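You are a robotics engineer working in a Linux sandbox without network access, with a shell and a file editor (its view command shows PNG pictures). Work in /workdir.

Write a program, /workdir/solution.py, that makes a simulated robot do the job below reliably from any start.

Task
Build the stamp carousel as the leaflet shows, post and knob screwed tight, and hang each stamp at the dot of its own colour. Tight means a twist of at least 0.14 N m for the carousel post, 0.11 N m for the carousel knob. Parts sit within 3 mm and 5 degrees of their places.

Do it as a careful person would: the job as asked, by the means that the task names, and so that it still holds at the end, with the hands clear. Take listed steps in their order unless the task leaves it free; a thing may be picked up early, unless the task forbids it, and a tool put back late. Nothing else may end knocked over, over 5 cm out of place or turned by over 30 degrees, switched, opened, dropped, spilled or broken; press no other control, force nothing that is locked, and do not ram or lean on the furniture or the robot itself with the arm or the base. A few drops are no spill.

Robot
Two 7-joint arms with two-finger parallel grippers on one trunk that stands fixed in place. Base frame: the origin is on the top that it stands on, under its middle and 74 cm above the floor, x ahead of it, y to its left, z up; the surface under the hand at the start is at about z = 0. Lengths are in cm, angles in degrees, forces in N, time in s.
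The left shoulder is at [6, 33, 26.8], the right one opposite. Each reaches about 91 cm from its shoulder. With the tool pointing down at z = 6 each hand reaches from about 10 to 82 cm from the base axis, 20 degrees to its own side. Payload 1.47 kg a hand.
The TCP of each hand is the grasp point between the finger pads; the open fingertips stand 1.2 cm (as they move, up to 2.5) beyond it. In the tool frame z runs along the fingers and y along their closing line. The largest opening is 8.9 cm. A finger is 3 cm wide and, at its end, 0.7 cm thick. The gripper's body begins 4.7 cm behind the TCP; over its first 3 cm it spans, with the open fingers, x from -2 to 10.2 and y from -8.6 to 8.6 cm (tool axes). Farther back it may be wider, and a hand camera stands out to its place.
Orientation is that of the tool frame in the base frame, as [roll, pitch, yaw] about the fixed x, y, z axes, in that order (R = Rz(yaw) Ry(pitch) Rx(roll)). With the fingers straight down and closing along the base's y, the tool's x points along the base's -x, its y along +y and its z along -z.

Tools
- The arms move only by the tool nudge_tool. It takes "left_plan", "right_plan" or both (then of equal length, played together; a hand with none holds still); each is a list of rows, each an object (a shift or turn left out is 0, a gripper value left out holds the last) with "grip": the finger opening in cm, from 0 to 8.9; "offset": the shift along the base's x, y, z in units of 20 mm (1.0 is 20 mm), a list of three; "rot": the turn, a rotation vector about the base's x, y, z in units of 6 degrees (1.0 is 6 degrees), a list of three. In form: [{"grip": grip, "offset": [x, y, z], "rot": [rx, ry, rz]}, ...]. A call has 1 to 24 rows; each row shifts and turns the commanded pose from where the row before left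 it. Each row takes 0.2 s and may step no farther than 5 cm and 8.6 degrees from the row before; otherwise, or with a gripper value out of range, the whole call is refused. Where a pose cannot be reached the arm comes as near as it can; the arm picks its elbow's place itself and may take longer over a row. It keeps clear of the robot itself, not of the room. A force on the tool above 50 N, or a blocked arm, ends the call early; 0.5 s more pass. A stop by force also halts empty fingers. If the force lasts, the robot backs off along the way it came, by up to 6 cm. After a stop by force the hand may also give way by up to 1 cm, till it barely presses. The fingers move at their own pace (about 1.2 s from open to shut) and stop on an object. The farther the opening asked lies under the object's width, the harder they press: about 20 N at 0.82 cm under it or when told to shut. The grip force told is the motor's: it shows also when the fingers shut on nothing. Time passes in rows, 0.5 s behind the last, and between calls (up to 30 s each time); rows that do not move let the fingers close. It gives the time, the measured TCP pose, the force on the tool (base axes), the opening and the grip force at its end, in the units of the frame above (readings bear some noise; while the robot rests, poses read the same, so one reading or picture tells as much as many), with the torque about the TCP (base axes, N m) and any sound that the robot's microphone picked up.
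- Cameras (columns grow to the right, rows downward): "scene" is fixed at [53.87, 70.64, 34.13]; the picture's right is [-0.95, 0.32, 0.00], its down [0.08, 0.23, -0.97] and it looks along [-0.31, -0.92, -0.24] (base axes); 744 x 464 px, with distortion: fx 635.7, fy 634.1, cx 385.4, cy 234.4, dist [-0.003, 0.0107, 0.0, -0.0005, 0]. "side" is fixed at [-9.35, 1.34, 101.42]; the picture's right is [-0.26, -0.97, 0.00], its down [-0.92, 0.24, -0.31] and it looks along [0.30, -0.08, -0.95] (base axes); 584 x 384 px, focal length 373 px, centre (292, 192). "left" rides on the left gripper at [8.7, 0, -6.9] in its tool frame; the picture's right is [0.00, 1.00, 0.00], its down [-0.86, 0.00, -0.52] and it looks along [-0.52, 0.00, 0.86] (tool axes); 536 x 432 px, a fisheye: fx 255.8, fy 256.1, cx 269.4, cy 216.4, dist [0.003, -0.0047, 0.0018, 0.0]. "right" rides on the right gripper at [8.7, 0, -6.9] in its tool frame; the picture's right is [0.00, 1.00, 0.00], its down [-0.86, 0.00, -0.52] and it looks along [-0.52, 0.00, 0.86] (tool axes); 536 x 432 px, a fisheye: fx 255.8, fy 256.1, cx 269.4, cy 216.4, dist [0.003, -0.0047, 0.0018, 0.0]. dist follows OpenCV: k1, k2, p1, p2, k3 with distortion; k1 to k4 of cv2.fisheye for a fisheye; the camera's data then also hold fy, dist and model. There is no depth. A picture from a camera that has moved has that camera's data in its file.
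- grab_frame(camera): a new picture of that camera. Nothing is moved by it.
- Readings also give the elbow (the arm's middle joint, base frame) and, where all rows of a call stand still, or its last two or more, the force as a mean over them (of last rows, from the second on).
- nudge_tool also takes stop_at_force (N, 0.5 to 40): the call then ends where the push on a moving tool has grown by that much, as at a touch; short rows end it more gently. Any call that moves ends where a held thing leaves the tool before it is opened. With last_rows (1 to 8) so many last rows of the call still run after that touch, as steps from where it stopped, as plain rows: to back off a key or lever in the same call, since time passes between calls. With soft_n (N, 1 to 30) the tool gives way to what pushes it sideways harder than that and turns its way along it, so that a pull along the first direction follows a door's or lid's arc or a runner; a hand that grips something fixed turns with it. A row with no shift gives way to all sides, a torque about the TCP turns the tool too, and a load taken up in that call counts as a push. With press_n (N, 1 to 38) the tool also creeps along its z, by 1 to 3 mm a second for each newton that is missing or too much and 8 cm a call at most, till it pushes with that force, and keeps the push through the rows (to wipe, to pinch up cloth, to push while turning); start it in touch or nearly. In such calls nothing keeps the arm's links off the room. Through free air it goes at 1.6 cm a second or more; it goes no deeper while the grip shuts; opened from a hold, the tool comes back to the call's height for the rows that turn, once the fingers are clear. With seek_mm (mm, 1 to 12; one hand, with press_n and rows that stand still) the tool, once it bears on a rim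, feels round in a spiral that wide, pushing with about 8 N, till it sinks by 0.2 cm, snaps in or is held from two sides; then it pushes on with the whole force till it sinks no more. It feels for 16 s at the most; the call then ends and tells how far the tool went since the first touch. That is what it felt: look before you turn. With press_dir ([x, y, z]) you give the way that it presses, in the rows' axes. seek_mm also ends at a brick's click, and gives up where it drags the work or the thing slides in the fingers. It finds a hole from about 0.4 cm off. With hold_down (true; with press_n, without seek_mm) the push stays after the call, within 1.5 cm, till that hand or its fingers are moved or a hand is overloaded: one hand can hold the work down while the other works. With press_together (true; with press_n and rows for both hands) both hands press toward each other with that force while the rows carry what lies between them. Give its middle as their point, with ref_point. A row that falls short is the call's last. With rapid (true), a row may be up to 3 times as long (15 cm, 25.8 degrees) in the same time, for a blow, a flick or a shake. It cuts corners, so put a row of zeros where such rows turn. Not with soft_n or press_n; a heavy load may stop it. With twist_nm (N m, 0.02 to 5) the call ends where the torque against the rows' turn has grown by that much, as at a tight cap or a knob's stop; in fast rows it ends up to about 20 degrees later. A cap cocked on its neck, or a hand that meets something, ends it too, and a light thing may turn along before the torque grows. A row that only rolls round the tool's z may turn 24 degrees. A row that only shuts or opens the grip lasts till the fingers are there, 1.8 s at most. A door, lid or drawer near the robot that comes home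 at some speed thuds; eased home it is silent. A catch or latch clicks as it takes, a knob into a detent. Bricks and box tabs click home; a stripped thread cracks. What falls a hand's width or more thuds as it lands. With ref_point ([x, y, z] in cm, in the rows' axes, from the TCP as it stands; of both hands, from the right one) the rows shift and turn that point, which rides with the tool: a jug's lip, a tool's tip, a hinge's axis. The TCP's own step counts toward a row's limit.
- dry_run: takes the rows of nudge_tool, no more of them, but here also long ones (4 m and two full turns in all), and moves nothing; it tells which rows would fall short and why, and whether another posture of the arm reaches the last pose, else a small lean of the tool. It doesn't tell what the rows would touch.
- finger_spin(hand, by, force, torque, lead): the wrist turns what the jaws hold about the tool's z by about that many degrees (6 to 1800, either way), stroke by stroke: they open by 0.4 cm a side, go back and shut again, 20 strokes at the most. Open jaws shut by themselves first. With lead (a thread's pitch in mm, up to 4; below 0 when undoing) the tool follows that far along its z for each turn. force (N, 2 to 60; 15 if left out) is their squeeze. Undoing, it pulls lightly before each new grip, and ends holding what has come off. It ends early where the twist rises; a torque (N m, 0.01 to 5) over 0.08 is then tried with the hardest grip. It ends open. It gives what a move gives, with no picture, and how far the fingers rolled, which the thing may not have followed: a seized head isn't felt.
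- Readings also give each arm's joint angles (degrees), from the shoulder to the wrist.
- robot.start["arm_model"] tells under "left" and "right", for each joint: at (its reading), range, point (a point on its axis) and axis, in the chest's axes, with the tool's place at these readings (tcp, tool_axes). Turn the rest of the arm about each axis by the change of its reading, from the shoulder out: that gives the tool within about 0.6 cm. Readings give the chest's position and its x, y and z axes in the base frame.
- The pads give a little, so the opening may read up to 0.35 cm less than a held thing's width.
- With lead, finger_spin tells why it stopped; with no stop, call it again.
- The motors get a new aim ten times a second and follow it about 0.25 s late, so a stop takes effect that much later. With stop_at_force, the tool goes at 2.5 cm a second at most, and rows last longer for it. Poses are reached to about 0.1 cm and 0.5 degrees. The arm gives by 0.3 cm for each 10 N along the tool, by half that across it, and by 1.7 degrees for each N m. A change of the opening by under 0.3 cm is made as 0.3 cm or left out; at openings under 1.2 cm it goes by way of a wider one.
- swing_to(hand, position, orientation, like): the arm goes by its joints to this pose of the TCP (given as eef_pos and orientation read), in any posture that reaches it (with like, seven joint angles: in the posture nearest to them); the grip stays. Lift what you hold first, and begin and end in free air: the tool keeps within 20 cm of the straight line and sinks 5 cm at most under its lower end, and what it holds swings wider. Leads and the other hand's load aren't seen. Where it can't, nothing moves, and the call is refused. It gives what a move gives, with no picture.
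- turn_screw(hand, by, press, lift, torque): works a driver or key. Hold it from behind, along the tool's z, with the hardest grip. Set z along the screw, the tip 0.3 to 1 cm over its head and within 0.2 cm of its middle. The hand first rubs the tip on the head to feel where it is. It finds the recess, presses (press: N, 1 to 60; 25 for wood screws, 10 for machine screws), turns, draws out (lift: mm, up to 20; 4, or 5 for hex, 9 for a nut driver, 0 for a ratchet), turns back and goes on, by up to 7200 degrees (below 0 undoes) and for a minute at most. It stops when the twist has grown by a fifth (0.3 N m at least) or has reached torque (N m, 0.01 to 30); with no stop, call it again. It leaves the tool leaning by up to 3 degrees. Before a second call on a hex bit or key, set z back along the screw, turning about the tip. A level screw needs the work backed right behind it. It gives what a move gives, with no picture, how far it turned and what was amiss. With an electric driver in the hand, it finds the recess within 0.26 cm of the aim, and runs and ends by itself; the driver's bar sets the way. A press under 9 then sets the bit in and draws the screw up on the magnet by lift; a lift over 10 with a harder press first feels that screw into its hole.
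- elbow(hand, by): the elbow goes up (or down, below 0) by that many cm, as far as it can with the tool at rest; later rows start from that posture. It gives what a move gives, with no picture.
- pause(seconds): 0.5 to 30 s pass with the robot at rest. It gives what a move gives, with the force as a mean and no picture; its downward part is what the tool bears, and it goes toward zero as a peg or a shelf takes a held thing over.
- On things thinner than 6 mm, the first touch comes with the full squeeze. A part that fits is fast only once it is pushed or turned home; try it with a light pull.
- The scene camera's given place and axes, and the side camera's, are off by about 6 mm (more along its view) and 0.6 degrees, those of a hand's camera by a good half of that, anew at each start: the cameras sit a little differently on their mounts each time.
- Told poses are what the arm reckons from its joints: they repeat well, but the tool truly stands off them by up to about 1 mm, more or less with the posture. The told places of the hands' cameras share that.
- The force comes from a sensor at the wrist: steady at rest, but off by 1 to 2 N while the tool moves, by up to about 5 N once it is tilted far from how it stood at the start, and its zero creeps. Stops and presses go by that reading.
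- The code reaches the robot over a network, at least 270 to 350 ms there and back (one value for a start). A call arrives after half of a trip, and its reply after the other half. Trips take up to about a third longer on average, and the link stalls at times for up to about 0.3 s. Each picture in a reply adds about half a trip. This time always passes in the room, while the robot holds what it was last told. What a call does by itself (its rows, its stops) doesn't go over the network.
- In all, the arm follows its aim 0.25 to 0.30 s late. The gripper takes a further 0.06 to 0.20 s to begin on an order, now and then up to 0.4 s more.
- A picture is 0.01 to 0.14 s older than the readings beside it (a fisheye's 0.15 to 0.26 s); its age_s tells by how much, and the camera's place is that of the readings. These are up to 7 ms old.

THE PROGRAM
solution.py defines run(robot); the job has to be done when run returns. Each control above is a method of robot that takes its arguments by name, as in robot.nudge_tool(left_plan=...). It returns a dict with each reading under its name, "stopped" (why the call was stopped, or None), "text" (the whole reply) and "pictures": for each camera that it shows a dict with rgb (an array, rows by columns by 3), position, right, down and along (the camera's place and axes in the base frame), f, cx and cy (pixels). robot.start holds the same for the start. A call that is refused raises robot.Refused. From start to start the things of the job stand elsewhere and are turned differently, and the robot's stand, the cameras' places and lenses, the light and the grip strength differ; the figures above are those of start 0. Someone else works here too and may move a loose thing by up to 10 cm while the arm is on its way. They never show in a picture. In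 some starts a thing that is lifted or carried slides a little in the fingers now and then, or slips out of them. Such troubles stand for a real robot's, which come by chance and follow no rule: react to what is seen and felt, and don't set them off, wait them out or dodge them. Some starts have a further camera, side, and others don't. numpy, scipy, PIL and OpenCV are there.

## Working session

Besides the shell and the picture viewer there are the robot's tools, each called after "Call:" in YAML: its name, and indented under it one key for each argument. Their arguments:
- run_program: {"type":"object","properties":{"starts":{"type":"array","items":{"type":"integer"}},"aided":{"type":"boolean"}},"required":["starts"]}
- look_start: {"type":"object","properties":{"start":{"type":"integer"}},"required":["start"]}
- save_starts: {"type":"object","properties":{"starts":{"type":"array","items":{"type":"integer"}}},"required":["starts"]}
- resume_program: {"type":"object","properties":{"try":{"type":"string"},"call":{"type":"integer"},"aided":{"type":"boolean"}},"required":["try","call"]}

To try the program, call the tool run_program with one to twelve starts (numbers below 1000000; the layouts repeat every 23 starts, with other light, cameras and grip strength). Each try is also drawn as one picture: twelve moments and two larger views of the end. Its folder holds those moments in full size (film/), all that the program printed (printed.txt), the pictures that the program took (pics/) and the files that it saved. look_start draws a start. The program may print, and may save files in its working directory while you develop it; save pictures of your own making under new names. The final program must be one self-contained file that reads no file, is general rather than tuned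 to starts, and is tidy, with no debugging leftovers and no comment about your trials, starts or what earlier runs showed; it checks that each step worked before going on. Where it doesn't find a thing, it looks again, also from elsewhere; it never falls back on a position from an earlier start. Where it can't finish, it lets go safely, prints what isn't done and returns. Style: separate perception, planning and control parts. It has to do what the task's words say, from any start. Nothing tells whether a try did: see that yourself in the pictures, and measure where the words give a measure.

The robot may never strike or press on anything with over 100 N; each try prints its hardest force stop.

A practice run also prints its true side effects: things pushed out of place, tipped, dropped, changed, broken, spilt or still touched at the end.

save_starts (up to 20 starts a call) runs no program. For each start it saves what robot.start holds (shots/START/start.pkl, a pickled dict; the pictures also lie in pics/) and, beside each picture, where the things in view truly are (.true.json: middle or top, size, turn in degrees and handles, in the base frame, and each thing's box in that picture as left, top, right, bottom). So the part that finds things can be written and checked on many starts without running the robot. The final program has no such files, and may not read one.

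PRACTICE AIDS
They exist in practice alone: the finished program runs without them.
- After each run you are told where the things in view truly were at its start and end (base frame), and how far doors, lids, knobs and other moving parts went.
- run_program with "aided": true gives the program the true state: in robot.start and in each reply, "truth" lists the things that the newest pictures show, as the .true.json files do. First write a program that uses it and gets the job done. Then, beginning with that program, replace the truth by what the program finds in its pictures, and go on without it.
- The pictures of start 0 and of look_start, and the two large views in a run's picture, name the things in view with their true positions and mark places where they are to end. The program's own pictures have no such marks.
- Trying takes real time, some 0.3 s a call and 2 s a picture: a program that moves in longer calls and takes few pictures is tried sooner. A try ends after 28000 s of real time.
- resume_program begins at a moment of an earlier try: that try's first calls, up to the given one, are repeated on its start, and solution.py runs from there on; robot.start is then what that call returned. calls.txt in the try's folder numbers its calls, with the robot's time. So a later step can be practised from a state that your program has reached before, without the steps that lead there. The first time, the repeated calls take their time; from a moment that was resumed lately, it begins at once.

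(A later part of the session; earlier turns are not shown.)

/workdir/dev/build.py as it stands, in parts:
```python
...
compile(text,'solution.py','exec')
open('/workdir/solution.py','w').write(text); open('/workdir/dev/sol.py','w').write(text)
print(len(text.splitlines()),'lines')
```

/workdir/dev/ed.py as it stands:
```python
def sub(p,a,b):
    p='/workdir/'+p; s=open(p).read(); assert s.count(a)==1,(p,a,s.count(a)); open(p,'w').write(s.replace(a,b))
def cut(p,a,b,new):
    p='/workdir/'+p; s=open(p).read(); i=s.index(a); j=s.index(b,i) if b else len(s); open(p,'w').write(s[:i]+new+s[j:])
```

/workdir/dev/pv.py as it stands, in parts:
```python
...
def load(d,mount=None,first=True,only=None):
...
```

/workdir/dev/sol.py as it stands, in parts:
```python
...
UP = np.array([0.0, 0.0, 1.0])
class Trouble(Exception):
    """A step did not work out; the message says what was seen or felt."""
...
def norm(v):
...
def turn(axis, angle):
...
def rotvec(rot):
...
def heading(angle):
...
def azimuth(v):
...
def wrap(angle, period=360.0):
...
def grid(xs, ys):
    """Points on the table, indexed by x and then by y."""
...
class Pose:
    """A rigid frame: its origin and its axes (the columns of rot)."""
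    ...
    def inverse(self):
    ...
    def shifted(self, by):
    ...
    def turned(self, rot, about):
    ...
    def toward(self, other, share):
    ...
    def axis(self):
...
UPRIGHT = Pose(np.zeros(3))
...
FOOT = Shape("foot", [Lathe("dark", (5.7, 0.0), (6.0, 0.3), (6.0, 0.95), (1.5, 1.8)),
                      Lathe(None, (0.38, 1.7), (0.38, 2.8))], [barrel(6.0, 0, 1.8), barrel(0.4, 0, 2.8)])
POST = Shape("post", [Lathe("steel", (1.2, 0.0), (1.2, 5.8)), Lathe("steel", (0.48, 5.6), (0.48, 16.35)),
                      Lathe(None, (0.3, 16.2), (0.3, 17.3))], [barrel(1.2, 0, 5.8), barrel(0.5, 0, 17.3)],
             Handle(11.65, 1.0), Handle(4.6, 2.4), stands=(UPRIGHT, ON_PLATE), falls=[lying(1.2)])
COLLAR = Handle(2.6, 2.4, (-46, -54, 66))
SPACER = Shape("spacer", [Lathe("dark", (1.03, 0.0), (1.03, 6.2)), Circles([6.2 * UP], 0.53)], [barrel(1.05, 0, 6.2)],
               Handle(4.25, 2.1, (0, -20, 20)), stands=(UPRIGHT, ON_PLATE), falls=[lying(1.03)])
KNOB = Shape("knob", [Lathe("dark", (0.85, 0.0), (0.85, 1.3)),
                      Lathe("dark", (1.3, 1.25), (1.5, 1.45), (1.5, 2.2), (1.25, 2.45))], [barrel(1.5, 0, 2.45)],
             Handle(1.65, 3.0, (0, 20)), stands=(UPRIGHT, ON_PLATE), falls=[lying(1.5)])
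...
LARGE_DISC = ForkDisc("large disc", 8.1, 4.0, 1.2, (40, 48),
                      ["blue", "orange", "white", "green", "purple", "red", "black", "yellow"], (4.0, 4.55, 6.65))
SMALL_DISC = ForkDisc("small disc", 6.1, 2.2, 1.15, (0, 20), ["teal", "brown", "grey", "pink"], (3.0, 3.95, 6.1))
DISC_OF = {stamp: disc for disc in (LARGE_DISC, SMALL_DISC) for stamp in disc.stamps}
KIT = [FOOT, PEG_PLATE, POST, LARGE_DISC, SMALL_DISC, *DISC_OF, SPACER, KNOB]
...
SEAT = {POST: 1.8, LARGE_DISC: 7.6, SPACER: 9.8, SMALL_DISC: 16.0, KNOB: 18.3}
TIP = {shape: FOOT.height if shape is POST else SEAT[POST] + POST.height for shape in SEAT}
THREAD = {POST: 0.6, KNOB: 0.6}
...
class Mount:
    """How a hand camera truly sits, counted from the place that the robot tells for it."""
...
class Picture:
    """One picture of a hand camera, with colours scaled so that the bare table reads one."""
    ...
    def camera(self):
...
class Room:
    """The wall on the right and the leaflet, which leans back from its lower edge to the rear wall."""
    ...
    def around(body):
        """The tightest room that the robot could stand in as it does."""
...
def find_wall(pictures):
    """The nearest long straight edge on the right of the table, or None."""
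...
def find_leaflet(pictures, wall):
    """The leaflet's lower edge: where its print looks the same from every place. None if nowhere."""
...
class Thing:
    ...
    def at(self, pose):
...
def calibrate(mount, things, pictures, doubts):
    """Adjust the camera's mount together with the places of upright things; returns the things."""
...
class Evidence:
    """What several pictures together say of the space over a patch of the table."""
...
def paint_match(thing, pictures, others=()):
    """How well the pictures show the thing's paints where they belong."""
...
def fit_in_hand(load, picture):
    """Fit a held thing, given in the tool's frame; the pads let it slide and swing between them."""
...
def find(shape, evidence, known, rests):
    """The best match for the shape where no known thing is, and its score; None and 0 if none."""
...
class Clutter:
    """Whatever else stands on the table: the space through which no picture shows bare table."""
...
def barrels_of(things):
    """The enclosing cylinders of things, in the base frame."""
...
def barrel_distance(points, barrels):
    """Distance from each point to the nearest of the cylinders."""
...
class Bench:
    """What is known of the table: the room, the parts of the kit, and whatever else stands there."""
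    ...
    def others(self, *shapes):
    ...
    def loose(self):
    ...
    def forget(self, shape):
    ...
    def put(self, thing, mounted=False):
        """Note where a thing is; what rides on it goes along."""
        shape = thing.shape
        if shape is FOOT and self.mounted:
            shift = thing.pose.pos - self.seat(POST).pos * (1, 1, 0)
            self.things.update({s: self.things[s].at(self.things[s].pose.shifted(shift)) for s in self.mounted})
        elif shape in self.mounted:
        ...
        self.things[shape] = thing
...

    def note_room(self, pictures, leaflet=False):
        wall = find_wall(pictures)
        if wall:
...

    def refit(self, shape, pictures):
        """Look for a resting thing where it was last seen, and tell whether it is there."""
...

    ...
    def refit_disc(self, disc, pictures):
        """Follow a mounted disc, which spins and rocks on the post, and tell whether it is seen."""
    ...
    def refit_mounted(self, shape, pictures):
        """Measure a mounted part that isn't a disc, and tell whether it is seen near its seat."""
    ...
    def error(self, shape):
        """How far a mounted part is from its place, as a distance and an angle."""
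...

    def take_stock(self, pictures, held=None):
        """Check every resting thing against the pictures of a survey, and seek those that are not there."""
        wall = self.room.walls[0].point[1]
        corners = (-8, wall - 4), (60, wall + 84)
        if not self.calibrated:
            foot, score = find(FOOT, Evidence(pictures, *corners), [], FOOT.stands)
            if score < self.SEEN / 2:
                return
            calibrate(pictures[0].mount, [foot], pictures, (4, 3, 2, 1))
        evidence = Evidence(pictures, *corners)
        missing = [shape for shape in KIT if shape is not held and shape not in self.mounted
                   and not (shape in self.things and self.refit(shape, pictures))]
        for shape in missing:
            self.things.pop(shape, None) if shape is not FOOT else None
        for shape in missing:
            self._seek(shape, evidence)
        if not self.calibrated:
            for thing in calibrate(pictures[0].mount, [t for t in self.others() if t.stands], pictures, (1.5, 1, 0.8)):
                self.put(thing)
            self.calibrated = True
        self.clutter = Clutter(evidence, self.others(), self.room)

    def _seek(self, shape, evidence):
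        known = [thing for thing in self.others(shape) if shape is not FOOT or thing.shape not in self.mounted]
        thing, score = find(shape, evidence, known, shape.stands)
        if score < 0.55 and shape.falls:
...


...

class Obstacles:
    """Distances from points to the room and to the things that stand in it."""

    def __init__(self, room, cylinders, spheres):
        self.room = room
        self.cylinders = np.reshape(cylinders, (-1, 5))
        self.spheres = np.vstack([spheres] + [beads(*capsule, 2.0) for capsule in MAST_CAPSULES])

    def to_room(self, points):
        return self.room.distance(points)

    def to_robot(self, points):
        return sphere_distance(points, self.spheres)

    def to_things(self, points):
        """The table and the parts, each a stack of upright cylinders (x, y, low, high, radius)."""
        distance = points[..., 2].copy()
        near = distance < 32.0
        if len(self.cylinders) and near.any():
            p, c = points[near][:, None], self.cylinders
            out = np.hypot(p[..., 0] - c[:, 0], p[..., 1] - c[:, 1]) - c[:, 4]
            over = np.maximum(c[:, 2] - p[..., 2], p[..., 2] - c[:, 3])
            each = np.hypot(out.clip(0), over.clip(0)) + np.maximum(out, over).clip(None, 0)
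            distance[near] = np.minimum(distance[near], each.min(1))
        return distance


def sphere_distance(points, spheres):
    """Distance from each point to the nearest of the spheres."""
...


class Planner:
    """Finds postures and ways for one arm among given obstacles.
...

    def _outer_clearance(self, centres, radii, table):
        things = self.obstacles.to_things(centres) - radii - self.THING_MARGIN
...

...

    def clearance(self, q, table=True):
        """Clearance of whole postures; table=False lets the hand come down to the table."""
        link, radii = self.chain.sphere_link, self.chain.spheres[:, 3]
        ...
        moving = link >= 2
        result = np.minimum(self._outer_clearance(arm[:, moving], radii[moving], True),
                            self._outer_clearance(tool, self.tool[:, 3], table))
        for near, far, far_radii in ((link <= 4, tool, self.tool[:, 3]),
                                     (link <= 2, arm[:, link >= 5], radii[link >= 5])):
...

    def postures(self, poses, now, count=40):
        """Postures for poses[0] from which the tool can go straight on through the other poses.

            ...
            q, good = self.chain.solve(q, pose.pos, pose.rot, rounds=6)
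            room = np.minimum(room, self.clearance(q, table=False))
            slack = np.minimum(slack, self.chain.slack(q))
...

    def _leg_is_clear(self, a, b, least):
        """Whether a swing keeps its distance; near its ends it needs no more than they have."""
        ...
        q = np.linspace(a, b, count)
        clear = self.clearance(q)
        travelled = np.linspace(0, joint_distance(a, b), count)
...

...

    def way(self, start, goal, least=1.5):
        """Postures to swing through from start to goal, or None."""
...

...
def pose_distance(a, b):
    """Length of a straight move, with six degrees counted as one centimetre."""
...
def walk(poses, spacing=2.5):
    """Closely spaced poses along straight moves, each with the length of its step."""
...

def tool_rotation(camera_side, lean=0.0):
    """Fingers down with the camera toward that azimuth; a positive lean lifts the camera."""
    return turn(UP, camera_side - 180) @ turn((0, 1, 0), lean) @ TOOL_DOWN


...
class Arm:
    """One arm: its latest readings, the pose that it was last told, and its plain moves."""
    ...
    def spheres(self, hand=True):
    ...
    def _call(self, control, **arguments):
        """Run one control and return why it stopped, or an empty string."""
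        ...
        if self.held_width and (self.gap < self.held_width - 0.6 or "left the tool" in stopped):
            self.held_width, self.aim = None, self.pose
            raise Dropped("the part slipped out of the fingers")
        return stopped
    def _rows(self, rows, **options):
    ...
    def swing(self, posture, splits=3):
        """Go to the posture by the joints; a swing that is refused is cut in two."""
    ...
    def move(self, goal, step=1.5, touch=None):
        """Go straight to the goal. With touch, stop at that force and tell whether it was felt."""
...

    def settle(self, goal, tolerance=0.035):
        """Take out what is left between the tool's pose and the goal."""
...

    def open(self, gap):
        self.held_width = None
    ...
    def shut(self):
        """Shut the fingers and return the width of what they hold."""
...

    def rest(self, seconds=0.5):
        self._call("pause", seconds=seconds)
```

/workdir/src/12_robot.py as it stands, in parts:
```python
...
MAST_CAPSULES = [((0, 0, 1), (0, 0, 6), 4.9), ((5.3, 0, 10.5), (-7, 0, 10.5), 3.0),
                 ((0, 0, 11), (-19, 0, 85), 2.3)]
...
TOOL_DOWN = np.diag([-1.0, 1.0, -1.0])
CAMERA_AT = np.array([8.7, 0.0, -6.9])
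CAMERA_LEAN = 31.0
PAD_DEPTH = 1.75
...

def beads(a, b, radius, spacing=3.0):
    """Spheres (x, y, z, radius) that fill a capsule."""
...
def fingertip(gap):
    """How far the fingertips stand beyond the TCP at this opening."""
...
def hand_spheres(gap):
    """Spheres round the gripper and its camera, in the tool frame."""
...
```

View /workdir/v/a.png

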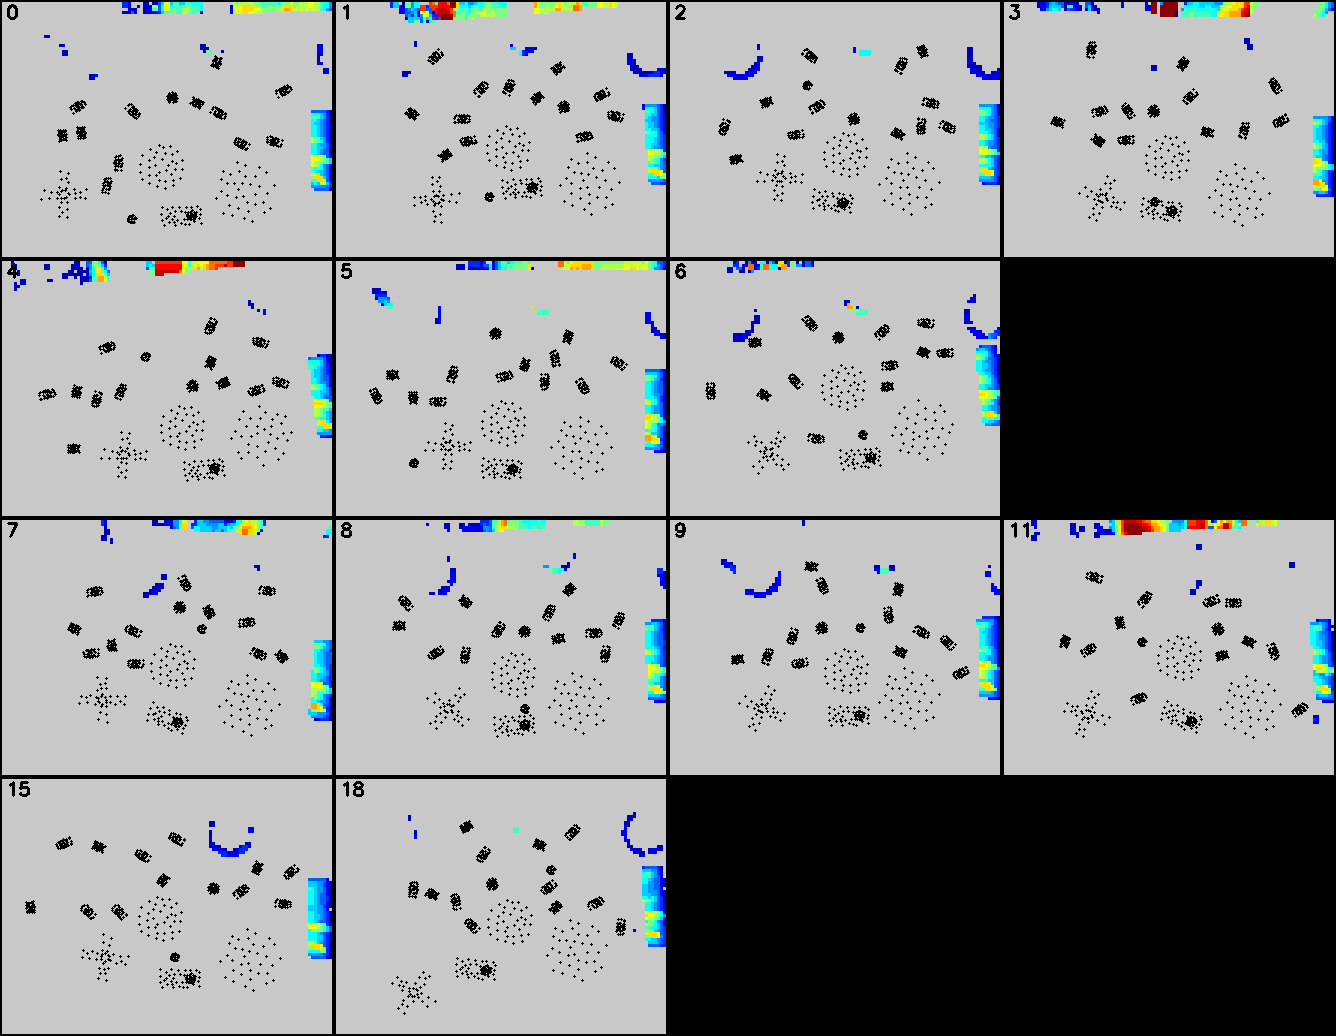

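```bash
cd /workdir/dev && python3 - <<'E'
from ed import *
B='src/30_bench.py'
cut(B,'    def note_room','    def refit(','''    def note_wall(self, pictures):
        wall = find_wall(pictures)
        self.room = replace(self.room, walls=(wall,)) if wall else self.room

''')
cut(B,'    def take_stock','    def _seek','''    def take_stock(self, pictures, held=None):
        """Check every resting thing against the pictures of a survey, and seek those that are not there."""
        mount, wall = pictures[0].mount, self.room.walls[0].point[1]
        corners = (-8, wall - 4), (60, wall + 92)
        if not self.calibrated:
            foot, _ = find(FOOT, Evidence(pictures, *corners), [], FOOT.stands)
            if not foot:
                return
            calibrate(mount, [foot], pictures, (4, 3, 2, 1.5, 1))
            self.note_wall(pictures)
            self.room = replace(self.room, leaflet=find_leaflet(pictures, self.room.walls[0]) or self.room.leaflet)
        evidence = Evidence(pictures, *corners)
        missing = [shape for shape in KIT if shape is not held and shape not in self.mounted
                   and not (shape in self.things and self.refit(shape, pictures))]
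        for shape in missing:
            self.forget(shape)
        for shape in missing:
            self._seek(shape, evidence)
        if not self.calibrated:
            for thing in calibrate(mount, [thing for thing in self.others() if thing.stands], pictures, (1.5, 1, 0.8)):
                self.put(thing)
            self.calibrated = True
        self.clutter = Clutter(evidence, self.others(), self.room)

''')
sub(B,'self.seat(POST).pos * (1, 1, 0)','self.things[POST].pose.pos * (1, 1, 0)')
W='src/52_world.py'
cut(W,'class Obstacles','def sphere_distance','''class Obstacles:
    """Distances from points to the room, to the rest of the robot and to what stands on the table."""
    TALLEST, UNSEEN = 21.0, 19.0

    def __init__(self, bench, robot, ignoring=()):
        self.room, self.clutter = bench.room, bench.clutter
        self.barrels = barrels_of(bench.others(*ignoring))
        self.spheres = robot

    def to_room(self, points):
        return self.room.distance(points)

    def to_robot(self, points):
        return sphere_distance(points, self.spheres)

    def to_things(self, points):
        """Before the table has been surveyed, all space near it counts as taken."""
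        if not self.clutter:
            return points[..., 2] - self.UNSEEN
        distance = points[..., 2] - self.TALLEST
        low = distance < 9.0
        distance[low] = np.minimum(barrel_distance(points[low], self.barrels), self.clutter.distance(points[low]) - 0.5)
        return distance


''')
cut(W,'    def _outer_clearance','    def clearance','''    def _outer_clearance(self, centres, radii):
        return (np.minimum.reduce([self.obstacles.to_things(centres) - self.THING_MARGIN,
                                   self.obstacles.to_room(centres) - self.ROOM_MARGIN,
                                   self.obstacles.to_robot(centres) - self.ROBOT_MARGIN]) - radii).min(-1)

    def _over_table(self, centres):
        """The fingers may come right down to the table; the rest of the hand keeps off it."""
        radii = self.tool[:, 3]
        return (centres[..., 2] - radii + np.where(radii < 0.6, 1.5, -0.5)).min(-1)

    def tool_clearance(self, poses):
        """Clearance of the hand alone on straight moves through the poses, which needs no posture."""
        centres = np.array([pose(self.tool[:, :3]) for pose, _ in walk(poses)])
        column = self.chain.spheres[self.chain.sphere_link == 0]
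        own = (sphere_distance(centres, column) - self.tool[:, 3]).min() - self.ROBOT_MARGIN
        return min(own, self._outer_clearance(centres, self.tool[:, 3]).min(), self._over_table(centres).min())

''')
sub(W,'''    def clearance(self, q, table=True):
        """Clearance of whole postures; table=False lets the hand come down to the table."""''','''    def clearance(self, q):
        """Clearance of whole postures."""''')
sub(W,'''        result = np.minimum(self._outer_clearance(arm[:, moving], radii[moving], True),
                            self._outer_clearance(tool, self.tool[:, 3], table))
''','''        result = np.minimum.reduce([
            self._outer_clearance(arm[:, moving], radii[moving]), (arm[..., 2] - radii)[:, moving].min(1) - 1.0,
            self._outer_clearance(tool, self.tool[:, 3]), (tool[..., 2] - self.tool[:, 3]).min(1) + 0.3])
''')
sub(W,'self.clearance(q, table=False)','self.clearance(q)')
sub(W,'''    def _leg_is_clear''','''    def choices(self, options, now, enough=4):
        """Turn options (cost, poses, tag) into choices (cost, posture, tag), the best first."""
        weighed, found = [], []
        for cost, poses, tag in options:
            room = self.tool_clearance(poses)
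            if room > 0:
                turning = norm(rotvec(poses[0].rot @ self.chain.pose(now).rot.T))
                weighed.append((cost + max(1.5 - room, 0) + turning / 500, cost, poses, tag))
        for _, cost, poses, tag in sorted(weighed, key=lambda option: option[0])[:40]:
            found += [(cost + effort, posture, tag) for effort, posture in self.postures(poses, now)[:2]]
            if len(found) >= 2 * enough:
                break
        return sorted(found, key=lambda choice: choice[0])

    def _leg_is_clear''')
sub(W,'def postures(self, poses, now, count=40)','def postures(self, poses, now, count=24)')
sub(W,'def way(self, start, goal, least=1.5)','def way(self, start, goal, least=2.0)')
cut(W,'\n\ndef tool_rotation',None,'')
A='src/60_arm.py'
cut(A,'    def settle','    def open','''    def settle(self, goal, tolerance=0.05):
        """Go to the goal, and take out what is left between it and the tool's pose."""
        self.move(goal)
        for _ in range(2):
            if norm(goal.pos - self.pose.pos) > tolerance:
                self.move(self.aim.shifted(goal.pos - self.pose.pos))

    def seek(self, force):
        """Press down, feeling round for a hole, till the held part sinks no more."""
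        self._rows([{}] * 2, press_n=force, press_dir=[0, 0, -1], seek_mm=3)
        self.aim = self.pose

    def spin(self, angle, lead, torque):
        """Screw down what stands between the fingers. Tells whether it came to its seat, and at that torque."""
        stopped = self._call("finger_spin", hand=self.side, by=angle, lead=lead, torque=torque)
        self.aim = self.pose
        return bool(stopped) or self.reading["fingers rolled"] < angle - 30, "rose to the torque" in stopped

''')
sub('src/12_robot.py','def beads','''def fixtures():
    """Spheres round the camera mast and the flanges of the arms."""
    rims = [np.r_[(6, y, 0) + 5.3 * heading(angle), 1.3] for y in (-33, 33) for angle in range(0, 360, 24)]
    return np.vstack([rims] + [beads(*capsule, 2.0) for capsule in MAST_CAPSULES])


def beads''')
E
cd .. && cat > src/54_grasp.py <<'E'
def tool_rotation(camera_side, lean=0.0):
    """Fingers down with the camera toward that azimuth; a positive lean lifts the camera."""
    return turn(UP, camera_side - 180) @ turn((0, 1, 0), lean) @ TOOL_DOWN


def view_options(point, distance, sides, lean):
    """Tool poses that have the point in the middle of the picture, from one of the sides or near it."""
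    sight = CAMERA_AT + distance * turn((0, -1, 0), CAMERA_LEAN) @ UP
    return [(abs(aside) / 30 + abs(tip) / 15, [Pose(point - rot @ sight, rot)], None)
            for side in sides for aside in (0, -25, 25, -50, 50) for tip in (0, 15)
            for rot in [tool_rotation(side + aside, lean + tip)]]


@dataclass(frozen=True, eq=False)
class Grasp:
    """A way to hold a part: the tool's pose in the part's frame, and the part's width there."""
    pose: Pose
    width: float
    cost: float = 0.0

    @property
    def opening(self):
        return self.width + 1.7

    def approach(self, thing):
        """Tool poses from above the neighbours, where the camera sees the thing, in to the grasp."""
        grip = thing.pose @ self.pose
        top = max(thing.pose(thing.shape.hull)[:, 2].max() + 3.5, 9.5)
        back = (top - grip((0, 0, fingertip(self.opening)))[2]) / max(-grip.axis[2], 0.3)
        return [grip.shifted(-min(back, 10.0) * grip.axis), grip]


def grasp_at(thing, handle, side, lean, cost=0.0):
    """The grasp that has the handle as low on the pads as may be; side and lean are in the part's frame."""
    rot = tool_rotation(side, lean)
    up = thing.pose.rot[2]
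    pose = Pose(handle.height * UP - rot @ (-1.4 * up @ rot[:, 0], 0, PAD_DEPTH), rot)
    lowest = (thing.pose @ pose)([(x, 0, fingertip(handle.width)) for x in (-1.5, 1.5)])[:, 2].min()
    return Grasp(pose.shifted(max(0.3 - lowest, 0) * up), handle.width, cost)


def grasps(thing, handle=None):
    """The ways to take a thing. One that lies is taken aslant, so that it can be stood up."""
    shape = thing.shape
    if not thing.stands:
        return [grasp_at(thing, shape.side_handle, azimuth(thing.pose.rot[2]), lean, abs(lean + 45) / 20)
                for lean in (-45, -35, -55, -25)]
    handle, half = handle or shape.handle, 1 / 60 if shape in DISC_OF else 0
    return [grasp_at(thing, handle, side, lean, abs(lean - handle.leans[0]) / 15 + half * abs(wrap(side, 180)))
            for side in range(0, 360, 15) for lean in handle.leans]


def lifted(thing):
    """The shift that brings a thing clear of what stands about."""
    return max(8.0 - thing.pose(thing.shape.hull)[:, 2].min(), 1.0) * UP


# A route is a list of poses of the held part: the first is where it is measured, the last its place.

def stack_routes(bench, shape):
    """Down over the foot's stud or the post, from beside it so that the camera sees the tip."""
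    seat = bench.seat(shape)
    places = [seat @ Pose.upright(0, 0, yaw=yaw) for yaw in ([0] if shape is SMALL_DISC else range(0, 360, 20))]
    return [[place.shifted((TIP[shape] + rise - SEAT[shape]) * UP) for rise in (3.0, 1.0)] + [place]
            for place in places]


def hanging_routes(bench, stamp):
    """Down outside the fork, in along its slot, and round so far that the two discs line up."""
    disc, seat = DISC_OF[stamp], bench.seat(stamp)
    seat = Pose.upright(*seat.pos, seat.yaw)
    outside = seat.shifted((disc.reach - disc.seat + 1.7) * seat.rot[:, 0] + UP)
    lag = wrap(bench.seat(disc).yaw - bench.things[disc].pose.yaw) if disc is SMALL_DISC else 0.0
    place = seat.turned(turn(UP, np.clip(lag, -20, 20)), bench.things[disc].pose.pos)
    return [[outside.shifted(4.0 * UP), outside, seat.shifted(UP), place.shifted(UP), place]]


def free_spots(bench, obstacles, near, count=3):
    """Places on the table with room round them, away from the carousel and not far from the given point."""
    points = grid(np.arange(14, 47, 2.0), bench.room.walls[0].point[1] + np.arange(10, 72, 2.0)).reshape(-1, 3)
    room = np.minimum.reduce([obstacles.to_things(points + 1.5 * UP), obstacles.to_room(points) - 3,
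                              obstacles.to_robot(points + 5 * UP) - 5, norm(points - bench.seat(POST).pos) - 12])
    cost, spots = np.where(room > 3.5, (8 - room).clip(0) + norm(points - near) / 25, np.inf), []
    while len(spots) < count and np.isfinite(cost).any():
        spots.append(points[cost.argmin()])
        cost[norm(points - spots[-1]) < 7] = np.inf
    return spots


def table_routes(spots):
    return [[place.shifted(8.0 * UP), place]
            for spot in spots for yaw in range(0, 360, 30) for place in [Pose.upright(*spot, yaw)]]


def tool_path(route, hold, shape):
    """The tool's poses along a route, given the held part's pose in the tool's frame."""
    path = [pose @ hold.inverse() for pose in route]
    if shape in SEAT and route[-1].pos[2] > 1:
        path[0] = path[0].shifted(-(shape.radius + 1.0) * (shape is not SMALL_DISC) * heading(path[0].yaw))
    return path


def route_is_free(route, shape, obstacles):
    points = np.array([pose(shape.hull) for pose, _ in walk(route, 1.0)])
    return min(obstacles.to_things(points).min(), obstacles.to_room(points).min()) > 0.4


def plan_place(planner, shape, hold, routes, now, enough=4):
    """Choices for bringing a held part to its place; the tag is the number of the route."""
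    return planner.choices([(0.0, tool_path(route, hold, shape), k) for k, route in enumerate(routes)], now, enough)


def plan_pick(planner, thing, routes, now):
    """Choices for taking a thing so that it can then go along one of the routes; the tag is the grasp."""
    def can_follow(grasp):
        return any(planner.tool_clearance(tool_path(route, grasp.pose.inverse(), thing.shape)) > 0 for route in routes)

    options = [(grasp.cost, path + [path[-1].shifted(lifted(thing))], grasp)
               for grasp in grasps(thing) if can_follow(grasp) for path in [grasp.approach(thing)]]
    while options:
        choices, onward = planner.choices(options, now), {}
        for _, posture, grasp in choices:
            if grasp not in onward:
                onward[grasp] = plan_place(planner, thing.shape, grasp.pose.inverse(), routes, posture, 1)
        good = [(cost + onward[grasp][0][0], posture, grasp) for cost, posture, grasp in choices if onward[grasp]]
        if good or not choices:
            return sorted(good, key=lambda choice: choice[0])
        options = [option for option in options if option[2] not in onward]
    return []
E
cat > src/62_hand.py <<'E'
class NoWay(Trouble):
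    """The arm has no free way to do what is asked."""


class Missing(Trouble):
    """Something is not where it was last seen."""


class Hand:
    """An arm with its camera and what it holds, moving among the things on the bench."""

    def __init__(self, arm, other, bench):
        self.arm, self.other, self.bench = arm, other, bench
        self.mount, self.rng = Mount(), np.random.default_rng(0)
        self.load, self.way_out = None, []

    def obstacles(self, ignoring=()):
        return Obstacles(self.bench, np.vstack([fixtures(), self.other.spheres()]), ignoring)

    def planner(self, gap=None, ignoring=(), loaded=False):
        tool = hand_spheres(gap or self.arm.gap)
        if loaded and self.load:
            tool = np.vstack([tool, np.pad(self.load.pose(self.load.shape.hull), ((0, 0), (0, 1)), constant_values=0.4)])
        return Planner(self.arm.chain, self.obstacles(ignoring), tool, self.rng)

    def withdraw(self):
        """Back out of close quarters."""
        while self.way_out:
            self.arm.move(self.way_out.pop(), step=1.0)

    def go(self, choices, gap=None):
        """Swing to the best of the choices that there is a way to, and return its tag."""
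        self.withdraw()
        planner = self.planner(gap, loaded=True)
        for _, posture, tag in choices[:6]:
            way = planner.way(self.arm.joints, posture)
            if way:
                self.arm.open(gap) if gap else None
                for stop in way:
                    self.arm.swing(stop)
                return tag
        raise NoWay("the arm has no free way there")

    def look(self):
        """Take a picture; what the hand holds is measured in it."""
        self.arm.rest()
        body = np.vstack([fixtures(), self.other.spheres(), self.arm.spheres(hand=False)])
        picture = Picture(self.arm.frame(), self.arm.pose, self.arm.gap, self.mount, body)
        if self.load:
            self.load = fit_in_hand(self.load, picture)
            picture.load = [self.load.at(picture.tool @ self.load.pose)]
        return picture

    def view(self, point, distance, sides, lean=5.0):
        """Look at a point from one of the sides."""
        self.withdraw()
        self.go(self.planner(loaded=True).choices(view_options(point, distance, sides, lean), self.arm.joints, 2))
        return self.look()

    def close_on(self, thing, grasp):
        """Go in from above and shut the fingers on the thing."""
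        above, grip = grasp.approach(thing)
        self.way_out = [above]
        self.arm.move(above.toward(grip, 0.25))
        if self.arm.move(grip, step=0.5, touch=6.0):
            raise Missing(f"the fingers met something on their way to the {thing.shape.name}")
        if abs(self.arm.shut() - grasp.width) > 0.45:
            self.arm.open(grasp.opening)
            raise Missing(f"the fingers did not find the {thing.shape.name}")

    def take(self, thing, grasp, lift):
        self.close_on(thing, grasp)
        self.bench.forget(thing.shape)
        self.load, self.arm.held_width = thing.at(grasp.pose.inverse()), self.arm.gap
        self.way_out = [self.arm.aim.shifted(lift)]
        self.withdraw()

    def bring(self, pose, step=1.5, touch=None):
        """Move the held part straight to the pose; with touch, tell whether it met something."""
        return self.arm.move(pose @ self.load.pose.inverse(), step, touch)

    def held(self):
        return self.load.at(self.arm.pose @ self.load.pose)

    def release(self, thing, mounted=False):
        """Let go of the held part, which now rests as the given thing."""
        grasp = Grasp(thing.pose.inverse() @ self.arm.aim, self.arm.gap)
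        self.load, self.way_out = None, grasp.approach(thing)[:1]
        self.bench.put(thing, mounted)
        self.arm.open(grasp.opening)
E
cat > src/70_job.py <<'E'
# =============================================================================
# The job
# =============================================================================

# Where the survey looks: x, distance from the wall, and the side that the camera is on.
SURVEY = [(28, 40, 90), (40, 40, 180), (36, 62, 180), (28, 60, -90), (16, 62, 0), (16, 40, 0),
          (18, 18, 20), (28, 18, 90), (40, 18, 160)]
STAMP_ORDER = {LARGE_DISC: (0, 4, 2, 6, 1, 5, 3, 7), SMALL_DISC: (0, 2, 1, 3)}
LEAD = {POST: 1.25, KNOB: 1.0}
TWIST = {POST: 0.21, KNOB: 0.16}
WELL_PLACED = 0.2, 3.2
ELBOW_ROOM = 11.0


class Builder:
    """Works through the leaflet with the right hand; the left one stays out of the way."""
    ATTEMPTS = 6

    def __init__(self, robot):
        right, left = Arm(robot, "right"), Arm(robot, "left")
        self.bench = Bench(Room.around(right.spheres()))
        self.hand, self.idle = Hand(right, left, self.bench), Hand(left, right, self.bench)
        self.arm, self.tight, self.stale = right, set(), True

    # ---- The course of the job

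    def build(self):
        self.attempt("clear the view", self.park_idle_hand)
        self.attempt("make room round the foot", self.make_room)
        self.fasten(POST)
        self.attempt("put the large disc on", self.stack, LARGE_DISC)
        self.fill(LARGE_DISC)
        self.attempt("put the spacer on", self.stack, SPACER)
        self.attempt("put the small disc on", self.stack, SMALL_DISC)
        self.fasten(KNOB)
        self.fill(SMALL_DISC)

    def attempt(self, what, step, *arguments):
        """Do a step, and after any trouble back out, take stock if need be, and try again."""
        for _ in range(self.ATTEMPTS):
            try:
                return step(*arguments)
            except Trouble as trouble:
                print(f"Trying to {what}: {trouble}.")
                self.stale |= isinstance(trouble, (Missing, Dropped))
                if isinstance(trouble, Dropped):
                    self.hand.load = None
        raise Trouble(f"could not {what}")

    def fasten(self, shape):
        self.attempt(f"put the {shape.name} on", self.stack, shape)
        self.attempt(f"screw the {shape.name} tight", self.screw, shape)

    def fill(self, disc):
        """Hang the disc's stamps crosswise, so that it stays in balance."""
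        for k in STAMP_ORDER[disc]:
            self.attempt(f"hang the {disc.stamps[k].name}", self.hang, disc.stamps[k])

    def undone(self):
        missing = [f"{shape.name} not in place" for shape in KIT if shape.handle and shape not in self.bench.mounted]
        return missing + [f"{shape.name} not tight" for shape in TWIST if shape not in self.tight]

    def finish(self):
        """Put down what the hand still holds, and take the hand away."""
        if self.hand.load:
            self.attempt("put a part down", self.set_down)
        self.attempt("take the hand away", self.hand.view, self.bench.room.walls[0].point + (0, 30, 0), 50, (180, 90))

    # ---- Looking

    def park_idle_hand(self):
        self.bench.note_wall([self.hand.look()])
        options = [(0.0, [Pose(np.array([x, 50.0, 36.0]), tool_rotation(side))], None)
                   for x in (30, 36) for side in (180, 225, 135)]
        self.idle.go(self.idle.planner().choices(options, self.idle.arm.joints))

    def survey(self, distance, aside):
        pictures = []
        for x, from_wall, side in SURVEY:
            point = np.array([x, self.bench.room.walls[0].point[1] + from_wall, 0.0])
            try:
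                pictures.append(self.hand.view(point, distance, [side + aside]))
            except NoWay:
                continue
            if not self.bench.calibrated and len(pictures) > 1:
                self.bench.note_wall(pictures)
        if len(pictures) < 3:
            raise NoWay("the camera can't be brought over the table")
        return pictures

    def locate(self, shape):
        """Where the thing is. After a surprise the table is surveyed, from other sides if need be."""
        pictures = []
        for distance, aside in ((38, 0), (32, 90), (30, -90)):
            if self.stale or shape not in self.bench.things or FOOT not in self.bench.things:
                pictures += self.survey(distance, aside)
                self.bench.take_stock(pictures, self.hand.load and self.hand.load.shape)
                self.stale = False
        if shape not in self.bench.things or FOOT not in self.bench.things:
            raise Missing(f"the {(shape if shape not in self.bench.things else FOOT).name} is nowhere to be seen")
        return self.bench.things[shape]

    def read_label(self, stamp):
        """Look at a stamp's faces till it is plain which one has the label."""
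        for distance in (20, 24, 17):
            thing = self.locate(stamp)
            if thing.label < 0.3:
                sides = thing.pose.yaw + np.array([0, 180]) if abs(thing.pose.rot[2, 0]) < 0.7 else range(0, 360, 90)
                if not self.bench.refit(stamp, [self.hand.view(thing.pose(UP), distance, sides, -10)]):
                    raise Missing(f"the {stamp.name} is no longer in its place")

    def follow_carousel(self, picture, disc=None):
        """Bring the carousel's pose up to date from a picture taken near it."""
        if not (self.bench.refit_disc(disc, [picture]) if disc else self.bench.refit(FOOT, [picture])):
            raise Missing("the carousel is no longer in its place")

    # ---- Carrying

    def reach_for(self, shape, plan):
        """Bring the open hand over the thing and check its place. Returns the thing and the grasp."""
        for _ in range(3):
            fresh = self.stale
            before = self.locate(shape)
            self.hand.withdraw()
            choices = plan(before)
            grasp = self.hand.go(choices, choices[0][2].opening if choices else None)
            picture = self.hand.look()
            if shape in self.bench.mounted:
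                self.follow_carousel(picture, DISC_OF.get(shape))
                there = shape not in DISC_OF or self.bench.refit_mounted(shape, [picture])
            else:
                there = self.bench.refit(shape, [picture])
            gone = [shape] if not there else [] if fresh else self.bench.gone(picture)
            if gone:
                raise Missing(f"the {gone[0].name} is no longer in its place")
            if pose_distance(before.pose, self.bench.things[shape].pose) < 1.2:
                return self.bench.things[shape], grasp
        raise Trouble(f"the {shape.name} does not stay in its place")

    def pick(self, shape, routes):
        """Take a part in a way that suits one of the routes that the function gives."""
        def plan(thing):
            planner = self.hand.planner(Grasp(UPRIGHT, shape.handle.width).opening, [shape])
            return plan_pick(planner, thing, self.free(shape, routes()), self.arm.joints)

        if shape in DISC_OF:
            self.read_label(shape)
        thing, grasp = self.reach_for(shape, plan)
        self.hand.take(thing, grasp, lifted(thing))

    def free(self, shape, routes):
        obstacles = self.hand.obstacles([shape, FOOT, *self.bench.mounted])
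        return [route for route in routes if route_is_free(route, shape, obstacles)]

    def carry(self, routes, follow):
        """Bring the held part to the start of a route and measure it there. Returns the route."""
        hand, shape = self.hand, self.hand.load.shape
        for _ in range(3):
            self.locate(FOOT)
            hand.withdraw()
            planner, options = hand.planner(self.arm.gap + 1.7), self.free(shape, routes())
            route = options[hand.go(plan_place(planner, shape, hand.load.pose, options, self.arm.joints))]
            start = self.arm.aim
            follow(hand.look())
            route = min(routes(), key=lambda other: pose_distance(other[-1], route[-1]))
            if pose_distance(tool_path(route, hand.load.pose, shape)[0], start) < 2.5:
                hand.way_out = [start]
                return route
        raise Trouble(f"the {shape.name} or its place does not keep still")

    def fetch(self, shape, routes, follow):
        """Get the part to the start of a route, if need be by way of a new grip on the table."""
        if self.hand.load and self.hand.load.shape is not shape:
            self.set_down()
        try:
            if not self.hand.load:
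                self.pick(shape, routes)
            return self.carry(routes, follow)
        except NoWay:
            self.set_aside(shape)
            self.make_room()
            raise

    def spare_routes(self, shape, near):
        return table_routes(free_spots(self.bench, self.hand.obstacles([shape]), near))

    def set_down(self):
        """Stand the held part on a free spot of the table."""
        def check(picture):
            if self.bench.gone(picture):
                raise Missing("something near the free spot has moved")

        routes = self.spare_routes(self.hand.load.shape, self.arm.pose.pos * (1, 1, 0))
        place = self.carry(lambda: routes, check)[-1]
        if self.hand.bring(place.shifted(UP), 0.5, 5.0):
            raise Missing("the free spot is taken")
        self.hand.bring(place.shifted(-0.2 * UP), 0.08, 2.5)
        self.hand.release(self.hand.load.at(place))

    def set_aside(self, shape):
        if not self.hand.load:
            self.pick(shape, lambda: self.spare_routes(shape, self.bench.things[shape].pose.pos))
        self.set_down()

    def make_room(self):
        """Move the parts that stand where the stamps have to come in."""
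        if self.hand.load:
            self.set_down()
        centre = self.locate(FOOT).pose.pos
        for shape in self.bench.loose():
            points = self.bench.things[shape].pose(shape.hull)
            if norm((points[points[:, 2] > 3.5] - centre)[:, :2]).min(initial=np.inf) < ELBOW_ROOM and shape is not POST:
                self.set_aside(shape)

    # ---- The stack

    def stack(self, shape):
        """Put a part down over the stud or the post, as far as it goes without turning."""
        hand = self.hand
        if shape in self.bench.mounted:
            return
        self.locate(FOOT)
        _, entry, seat = self.fetch(shape, lambda: stack_routes(self.bench, shape), self.follow_carousel)
        self.arm.settle(entry @ hand.load.pose.inverse())
        hand.way_out.append(self.arm.aim)
        stop = SEAT[shape] + THREAD.get(shape, 0.0)
        for _ in range(3):
            if self.lower(stop) < stop + 0.25:
                return hand.release(hand.load.at(seat), mounted=True)
            self.arm.seek(6.0)
        raise Trouble(f"the {shape.name} does not go down to its seat")

    def lower(self, stop):
        """Lower the held part till it bears, slowly at the tip and the end. Returns its height."""
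        tip = TIP[self.hand.load.shape]
        for height, step in ((max(tip - 1.5, stop - 0.4), 0.12), (stop + 0.6, 0.4), (stop - 0.4, 0.1)):
            drop = (self.arm.aim @ self.hand.load.pose).pos[2] - height
            if drop > 0 and self.arm.move(self.arm.aim.shifted(-drop * UP), step, 4.0):
                break
        return self.hand.held().pose.pos[2]

    def screw(self, shape):
        """Spin a part down its thread from above; what the rod can't take of the twist goes in by the collar."""
        def from_above(thing):
            upright = [grasp for grasp in grasps(thing) if grasp.pose.tilt > 179]
            return self.plan_grip(thing, upright, lambda grip: [])

        if self.arm.aim.tilt < 177 or norm((self.arm.aim.pos - self.bench.seat(shape).pos)[:2]) > 0.25:
            thing, grasp = self.reach_for(shape, from_above)
            self.hand.close_on(thing, grasp)
        for _ in range(5):
            seated, tight = self.arm.spin(900, LEAD[shape], TWIST[shape])
            self.hand.way_out = [self.arm.aim.shifted(9.0 * UP)]
            if seated:
                break
        else:
            raise Trouble(f"the {shape.name} turns without coming to its seat")
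        if not (tight and shape is KNOB):
            self.wrench(shape, COLLAR if shape is POST else shape.handle)
        self.tight.add(shape)

    def plan_grip(self, thing, grasps_, onward):
        planner = self.hand.planner(grasps_[0].opening, [thing.shape])
        options = [(grasp.cost, path + onward(path[-1]), grasp) for grasp in grasps_ for path in [grasp.approach(thing)]]
        return planner.choices(options, self.arm.joints)

    def wrench(self, shape, handle):
        """Turn a part clockwise in small steps till the wrist feels the wanted twist."""
        def swept(grip, angle):
            return grip.turned(turn(UP, -angle), self.bench.seat(shape).pos)

        def twist():
            lever = (self.arm.pose.pos - self.bench.seat(shape).pos) / 100
            return (self.arm.moment - idle_moment + np.cross(lever, self.arm.force - idle_force))[2]

        def onward(grip):
            return [swept(grip, 12), swept(grip, 24), swept(grip, 24).shifted(-7 * swept(grip, 24).axis)]

        for _ in range(4):
            thing, grasp = self.reach_for(shape, lambda thing: self.plan_grip(thing, grasps(thing, handle), onward))
            idle_moment, idle_force = self.arm.moment, self.arm.force
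            self.hand.close_on(thing, grasp)
            for _ in range(12):
                self.arm.move(swept(self.arm.aim, 2.0))
                self.hand.way_out = [self.arm.aim.shifted(-7 * self.arm.aim.axis)]
                reached = twist() >= TWIST[shape]
                if reached:
                    break
            self.arm.open(grasp.opening)
            if reached:
                return
        raise Trouble(f"the {shape.name} does not take the twist")

    # ---- The stamps

    def hang(self, stamp):
        """Slide a stamp into the fork with its colour, then check and correct how it hangs."""
        disc = DISC_OF[stamp]
        if stamp not in self.bench.mounted:
            self.locate(FOOT)
            route = self.fetch(stamp, lambda: hanging_routes(self.bench, stamp),
                               lambda picture: self.follow_carousel(picture, disc))
            self.slide(route)
        for _ in range(3):
            self.hand.withdraw()
            picture = self.hand.look()
            self.follow_carousel(picture, disc)
            if not self.bench.refit_mounted(stamp, [picture]):
                self.bench.forget(stamp)
                raise Missing(f"the {stamp.name} is not in its fork")
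            if np.less(self.bench.error(stamp), WELL_PLACED).all():
                return
            self.straighten(stamp)

    def slide(self, route):
        """Take the held stamp along the route, feeling for anything in the way, and leave it at its end."""
        hand = self.hand
        for pose in route[1:]:
            if pose_distance(pose @ hand.load.pose.inverse(), self.arm.aim) > 0.05:
                hand.way_out.append(self.arm.aim)
                if hand.bring(pose, 0.4 if pose is not route[-1] else 0.2, 3.5) and pose is not route[-1]:
                    raise Trouble(f"the {hand.load.shape.name} met something on its way in")
        hand.release(hand.load.at(route[-1]), mounted=True)

    def straighten(self, stamp):
        """Lift a hanging stamp a little and set it right."""
        thing, grasp = self.reach_for(stamp, lambda thing: self.plan_grip(thing, grasps(thing), lambda grip: []))
        self.hand.take(thing, grasp, UP)
        route = hanging_routes(self.bench, stamp)[0]
        self.hand.way_out = tool_path(route[:2], self.hand.load.pose, stamp)
        self.follow_carousel(self.hand.look(), DISC_OF[stamp])
        self.slide(hanging_routes(self.bench, stamp)[0][1:])


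def run(robot):
    builder = Builder(robot)
    for part in (builder.build, builder.finish):
        try:
            part()
        except Trouble as trouble:
            print(f"Stopping: {trouble}.")
    undone = builder.undone()
    print("Not done: " + ", ".join(undone) + "." if undone else "The carousel is built and all stamps hang.")
E
cd dev && python3 - <<'E'
from ed import *
sub('src/60_arm.py','''    def rest(''','''    def frame(self):
        return self.robot.grab_frame(camera=self.side)["pictures"][self.side]

    def rest(''')
sub('src/60_arm.py','''            self.held_width, self.aim = None, self.pose
''','''            self.held_width, self.aim = None, self.pose
''')
E
cat > rec.py <<'E'
import pickle, time, traceback, io
_LOG=open('trace.txt','w',buffering=1)
def T(*a): _LOG.write('[%d] '%len(REC.calls)+' '.join(str(x) for x in a)+'\n')
_print=print
def print(*a): _print(*a); T('PRINT',*a)
np.set_printoptions(precision=2,suppress=True,linewidth=200)
class Recorder:
    def __init__(s, robot):
        s._r=robot; s.start=robot.start; s.Refused=robot.Refused; s.calls=[]; s.notes=[]
    def __getattr__(s,name):
        f=getattr(s._r,name)
        def call(**kw):
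            try: r=f(**kw)
            except s.Refused as e:
                s.calls.append((name,kw,{'refused':str(e)})); T('REFUSED',name,str(e)[:120]); raise
            c={k:v for k,v in r.items() if k not in('pictures','text')}; c['pictures']={k:{a:b for a,b in v.items() if a!='rgb'} for k,v in r.get('pictures',{}).items()}
            s.calls.append((name,kw,c))
            if r.get('stopped') or r.get('heard') or name=='finger_spin' or 'seek_mm' in kw:
                T('  ~',name,'seek' if 'seek_mm' in kw else '',(r.get('stopped') or '')[-50:],'heard',r.get('heard'),r.get('right_eef_pos'),r.get('right_contact_force'),{k:v for k,v in c.items() if not k.startswith(('left_','right_','chest','pictures','stopped','truth','heard'))})
            return r
        return call
    def save(s): pickle.dump(dict(start=s.start,calls=s.calls,notes=s.notes),open('log.pkl','wb'))
def _spy(cls,name,after=None,before=None):
    f=getattr(cls,name)
    def g(self,*a,**k):
        pre=before(self,*a,**k) if before else None
        r=f(self,*a,**k)
        if after: after(self,r,pre,*a,**k)
        return r
    setattr(cls,name,g)
def _P(p): return '%s y%.1f t%.1f'%(p.pos,p.yaw,p.tilt)
def _note(kind,t): REC.notes.append((len(REC.calls),kind,t.shape.name,t.pose.pos,t.pose.rot))
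def _refit(self,r,pre,shape,pics):
    t=self.things[shape]
    if len(pics)<3 or not r: T('refit',shape.name,r,'d',t.pose.pos-pre.pose.pos,'yaw %.1f tilt %.1f sup %.2f paint %.2f lab %.2f'%(wrap(t.pose.yaw-pre.pose.yaw),t.pose.tilt,t.support,paint_match(t,pics,self.others(shape)),t.label)); _note('refit',t)
def _mounted(self,r,pre,shape,pics):
    t=self.things[shape]; d=self.seat(shape).inverse()@t.pose
    T('mounted',shape.name,r,'rel',d(shape.height/2*UP)-shape.height/2*UP,rotvec(d.rot),'sup %.2f paint %.2f'%(t.support,paint_match(t,pics,self.others(shape)))); _note('mounted',t)
_was=lambda self,shape,pics: self.things[shape]
_spy(Bench,'refit',_refit,_was); _spy(Bench,'refit_disc',_refit,_was); _spy(Bench,'refit_mounted',_mounted,_was)
_spy(Bench,'take_stock',lambda self,r,pre,*a: (T('stock: missing',[s.name for s in KIT if s not in self.things],'lying',[t.shape.name for t in self.others() if not t.stands],'changed',[(t.shape.name,_P(t.pose)) for t in self.others() if pre and (t.shape not in pre or pose_distance(t.pose,pre[t.shape].pose)>.5)],'leaflet %.1f'%self.room.leaflet.point[0]),[_note('stock',t) for t in self.others()]),lambda self,*a: dict(self.things))
def _looked(self,pic,pre):
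    if self.load:
        d=self.load.pose@pre.pose.inverse(); g=np.array([0,0,PAD_DEPTH])
        T('inhand',self.load.shape.name,'d',d(g)-g,rotvec(d.rot),'sup %.2f'%self.load.support); _note('hand',pic.load[0])
_spy(Hand,'look',_looked,lambda self: self.load)
_spy(Hand,'take',None,lambda self,t,g,l: T('take',t.shape.name,_P(t.pose),'side %.0f lean %.0f'%(g.pose.yaw,np.degrees(np.arcsin(g.pose.rot[2,0])))))
_spy(Hand,'release',None,lambda self,t,mounted=False: T('release',t.shape.name,'off',self.held().pose.pos-t.pose.pos,'F',self.arm.force))
_spy(Builder,'lower',lambda self,r,pre,stop: T('lower %.2f'%(r-SEAT[self.hand.load.shape]),'xy',(self.hand.held().pose.pos-self.bench.seat(self.hand.load.shape).pos)[:2],'F',self.arm.force,'M',self.arm.moment))
class _Pk(pickle.Pickler):
    def persistent_id(s,o): return o.name if isinstance(o,Shape) else None
class _Un(pickle.Unpickler):
    def persistent_load(s,n): return next(x for x in KIT if x.name==n)
    def find_class(s,m,n): return globals()[n] if n in globals() and isinstance(globals()[n],type) else super().find_class(m,n)
def _state(b): return dict(bench=b.bench,mount=b.hand.mount,load=b.hand.load,way_out=b.hand.way_out,tight=b.tight,stale=b.stale,aim=b.arm.aim,held=b.arm.held_width)
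def _attempt(self,what,*a):
    T('=====',what,'cpu %.0f clock %s'%(time.process_time(),self.arm.reading.get('clock')))
    st=_state(self); st['bench']=dict(vars(self.bench)); st['mount']=self.hand.mount.error
    for k in('mount','aim'): st[k]=(st[k].pos,st[k].rot)
    b=st['bench']; st['bench']=dict(things={s.name:(t.pose.pos,t.pose.rot,t.label) for s,t in b['things'].items()},mounted=[s.name for s in b['mounted']],walls=[(w.point,w.facing) for w in b['room'].walls],leaflet=(b['room'].leaflet.point,b['room'].leaflet.facing),clutter=b['clutter'] and vars(b['clutter']))
    st['load']=st['load'] and (st['load'].shape.name,st['load'].pose.pos,st['load'].pose.rot); st['way_out']=[(p.pos,p.rot) for p in st['way_out']]; st['tight']=[s.name for s in st['tight']]
    REC.notes.append((len(REC.calls),'state',what,st))
_spy(Builder,'attempt',None,_attempt)
_mv=Arm.move
def _move(self,goal,step=1.5,touch=None):
    r=_mv(self,goal,step,touch)
    if any(f.name=='wrench' for f in traceback.extract_stack()[-2:]): T('  wrench M',self.moment,'F',self.force)
    return r
Arm.move=_move
_run=run
def run(robot):
    global REC
    REC=r=Recorder(robot); t=time.process_time()
    try: _run(r)
    finally: r.save(); print('cpu %.0f s, calls %d'%(time.process_time()-t,len(r.calls)))
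E
python3 - <<'E'
from ed import *
cut('dev/rec.py','class _Pk','def _state','')
sub('dev/build.py',"open('/workdir/dev/sol.py','w').write(text)","open('/workdir/dev/sol.py','w').write('\\n\\n'.join(open(f).read().rstrip()+'\\n' for f in parts))")
E
cd .. && python3 dev/build.py dev/rec.py && python3 -m pyflakes solution.py 2>&1 | head
```

```text
2124 lines
python3.13: No module named pyflakes
```

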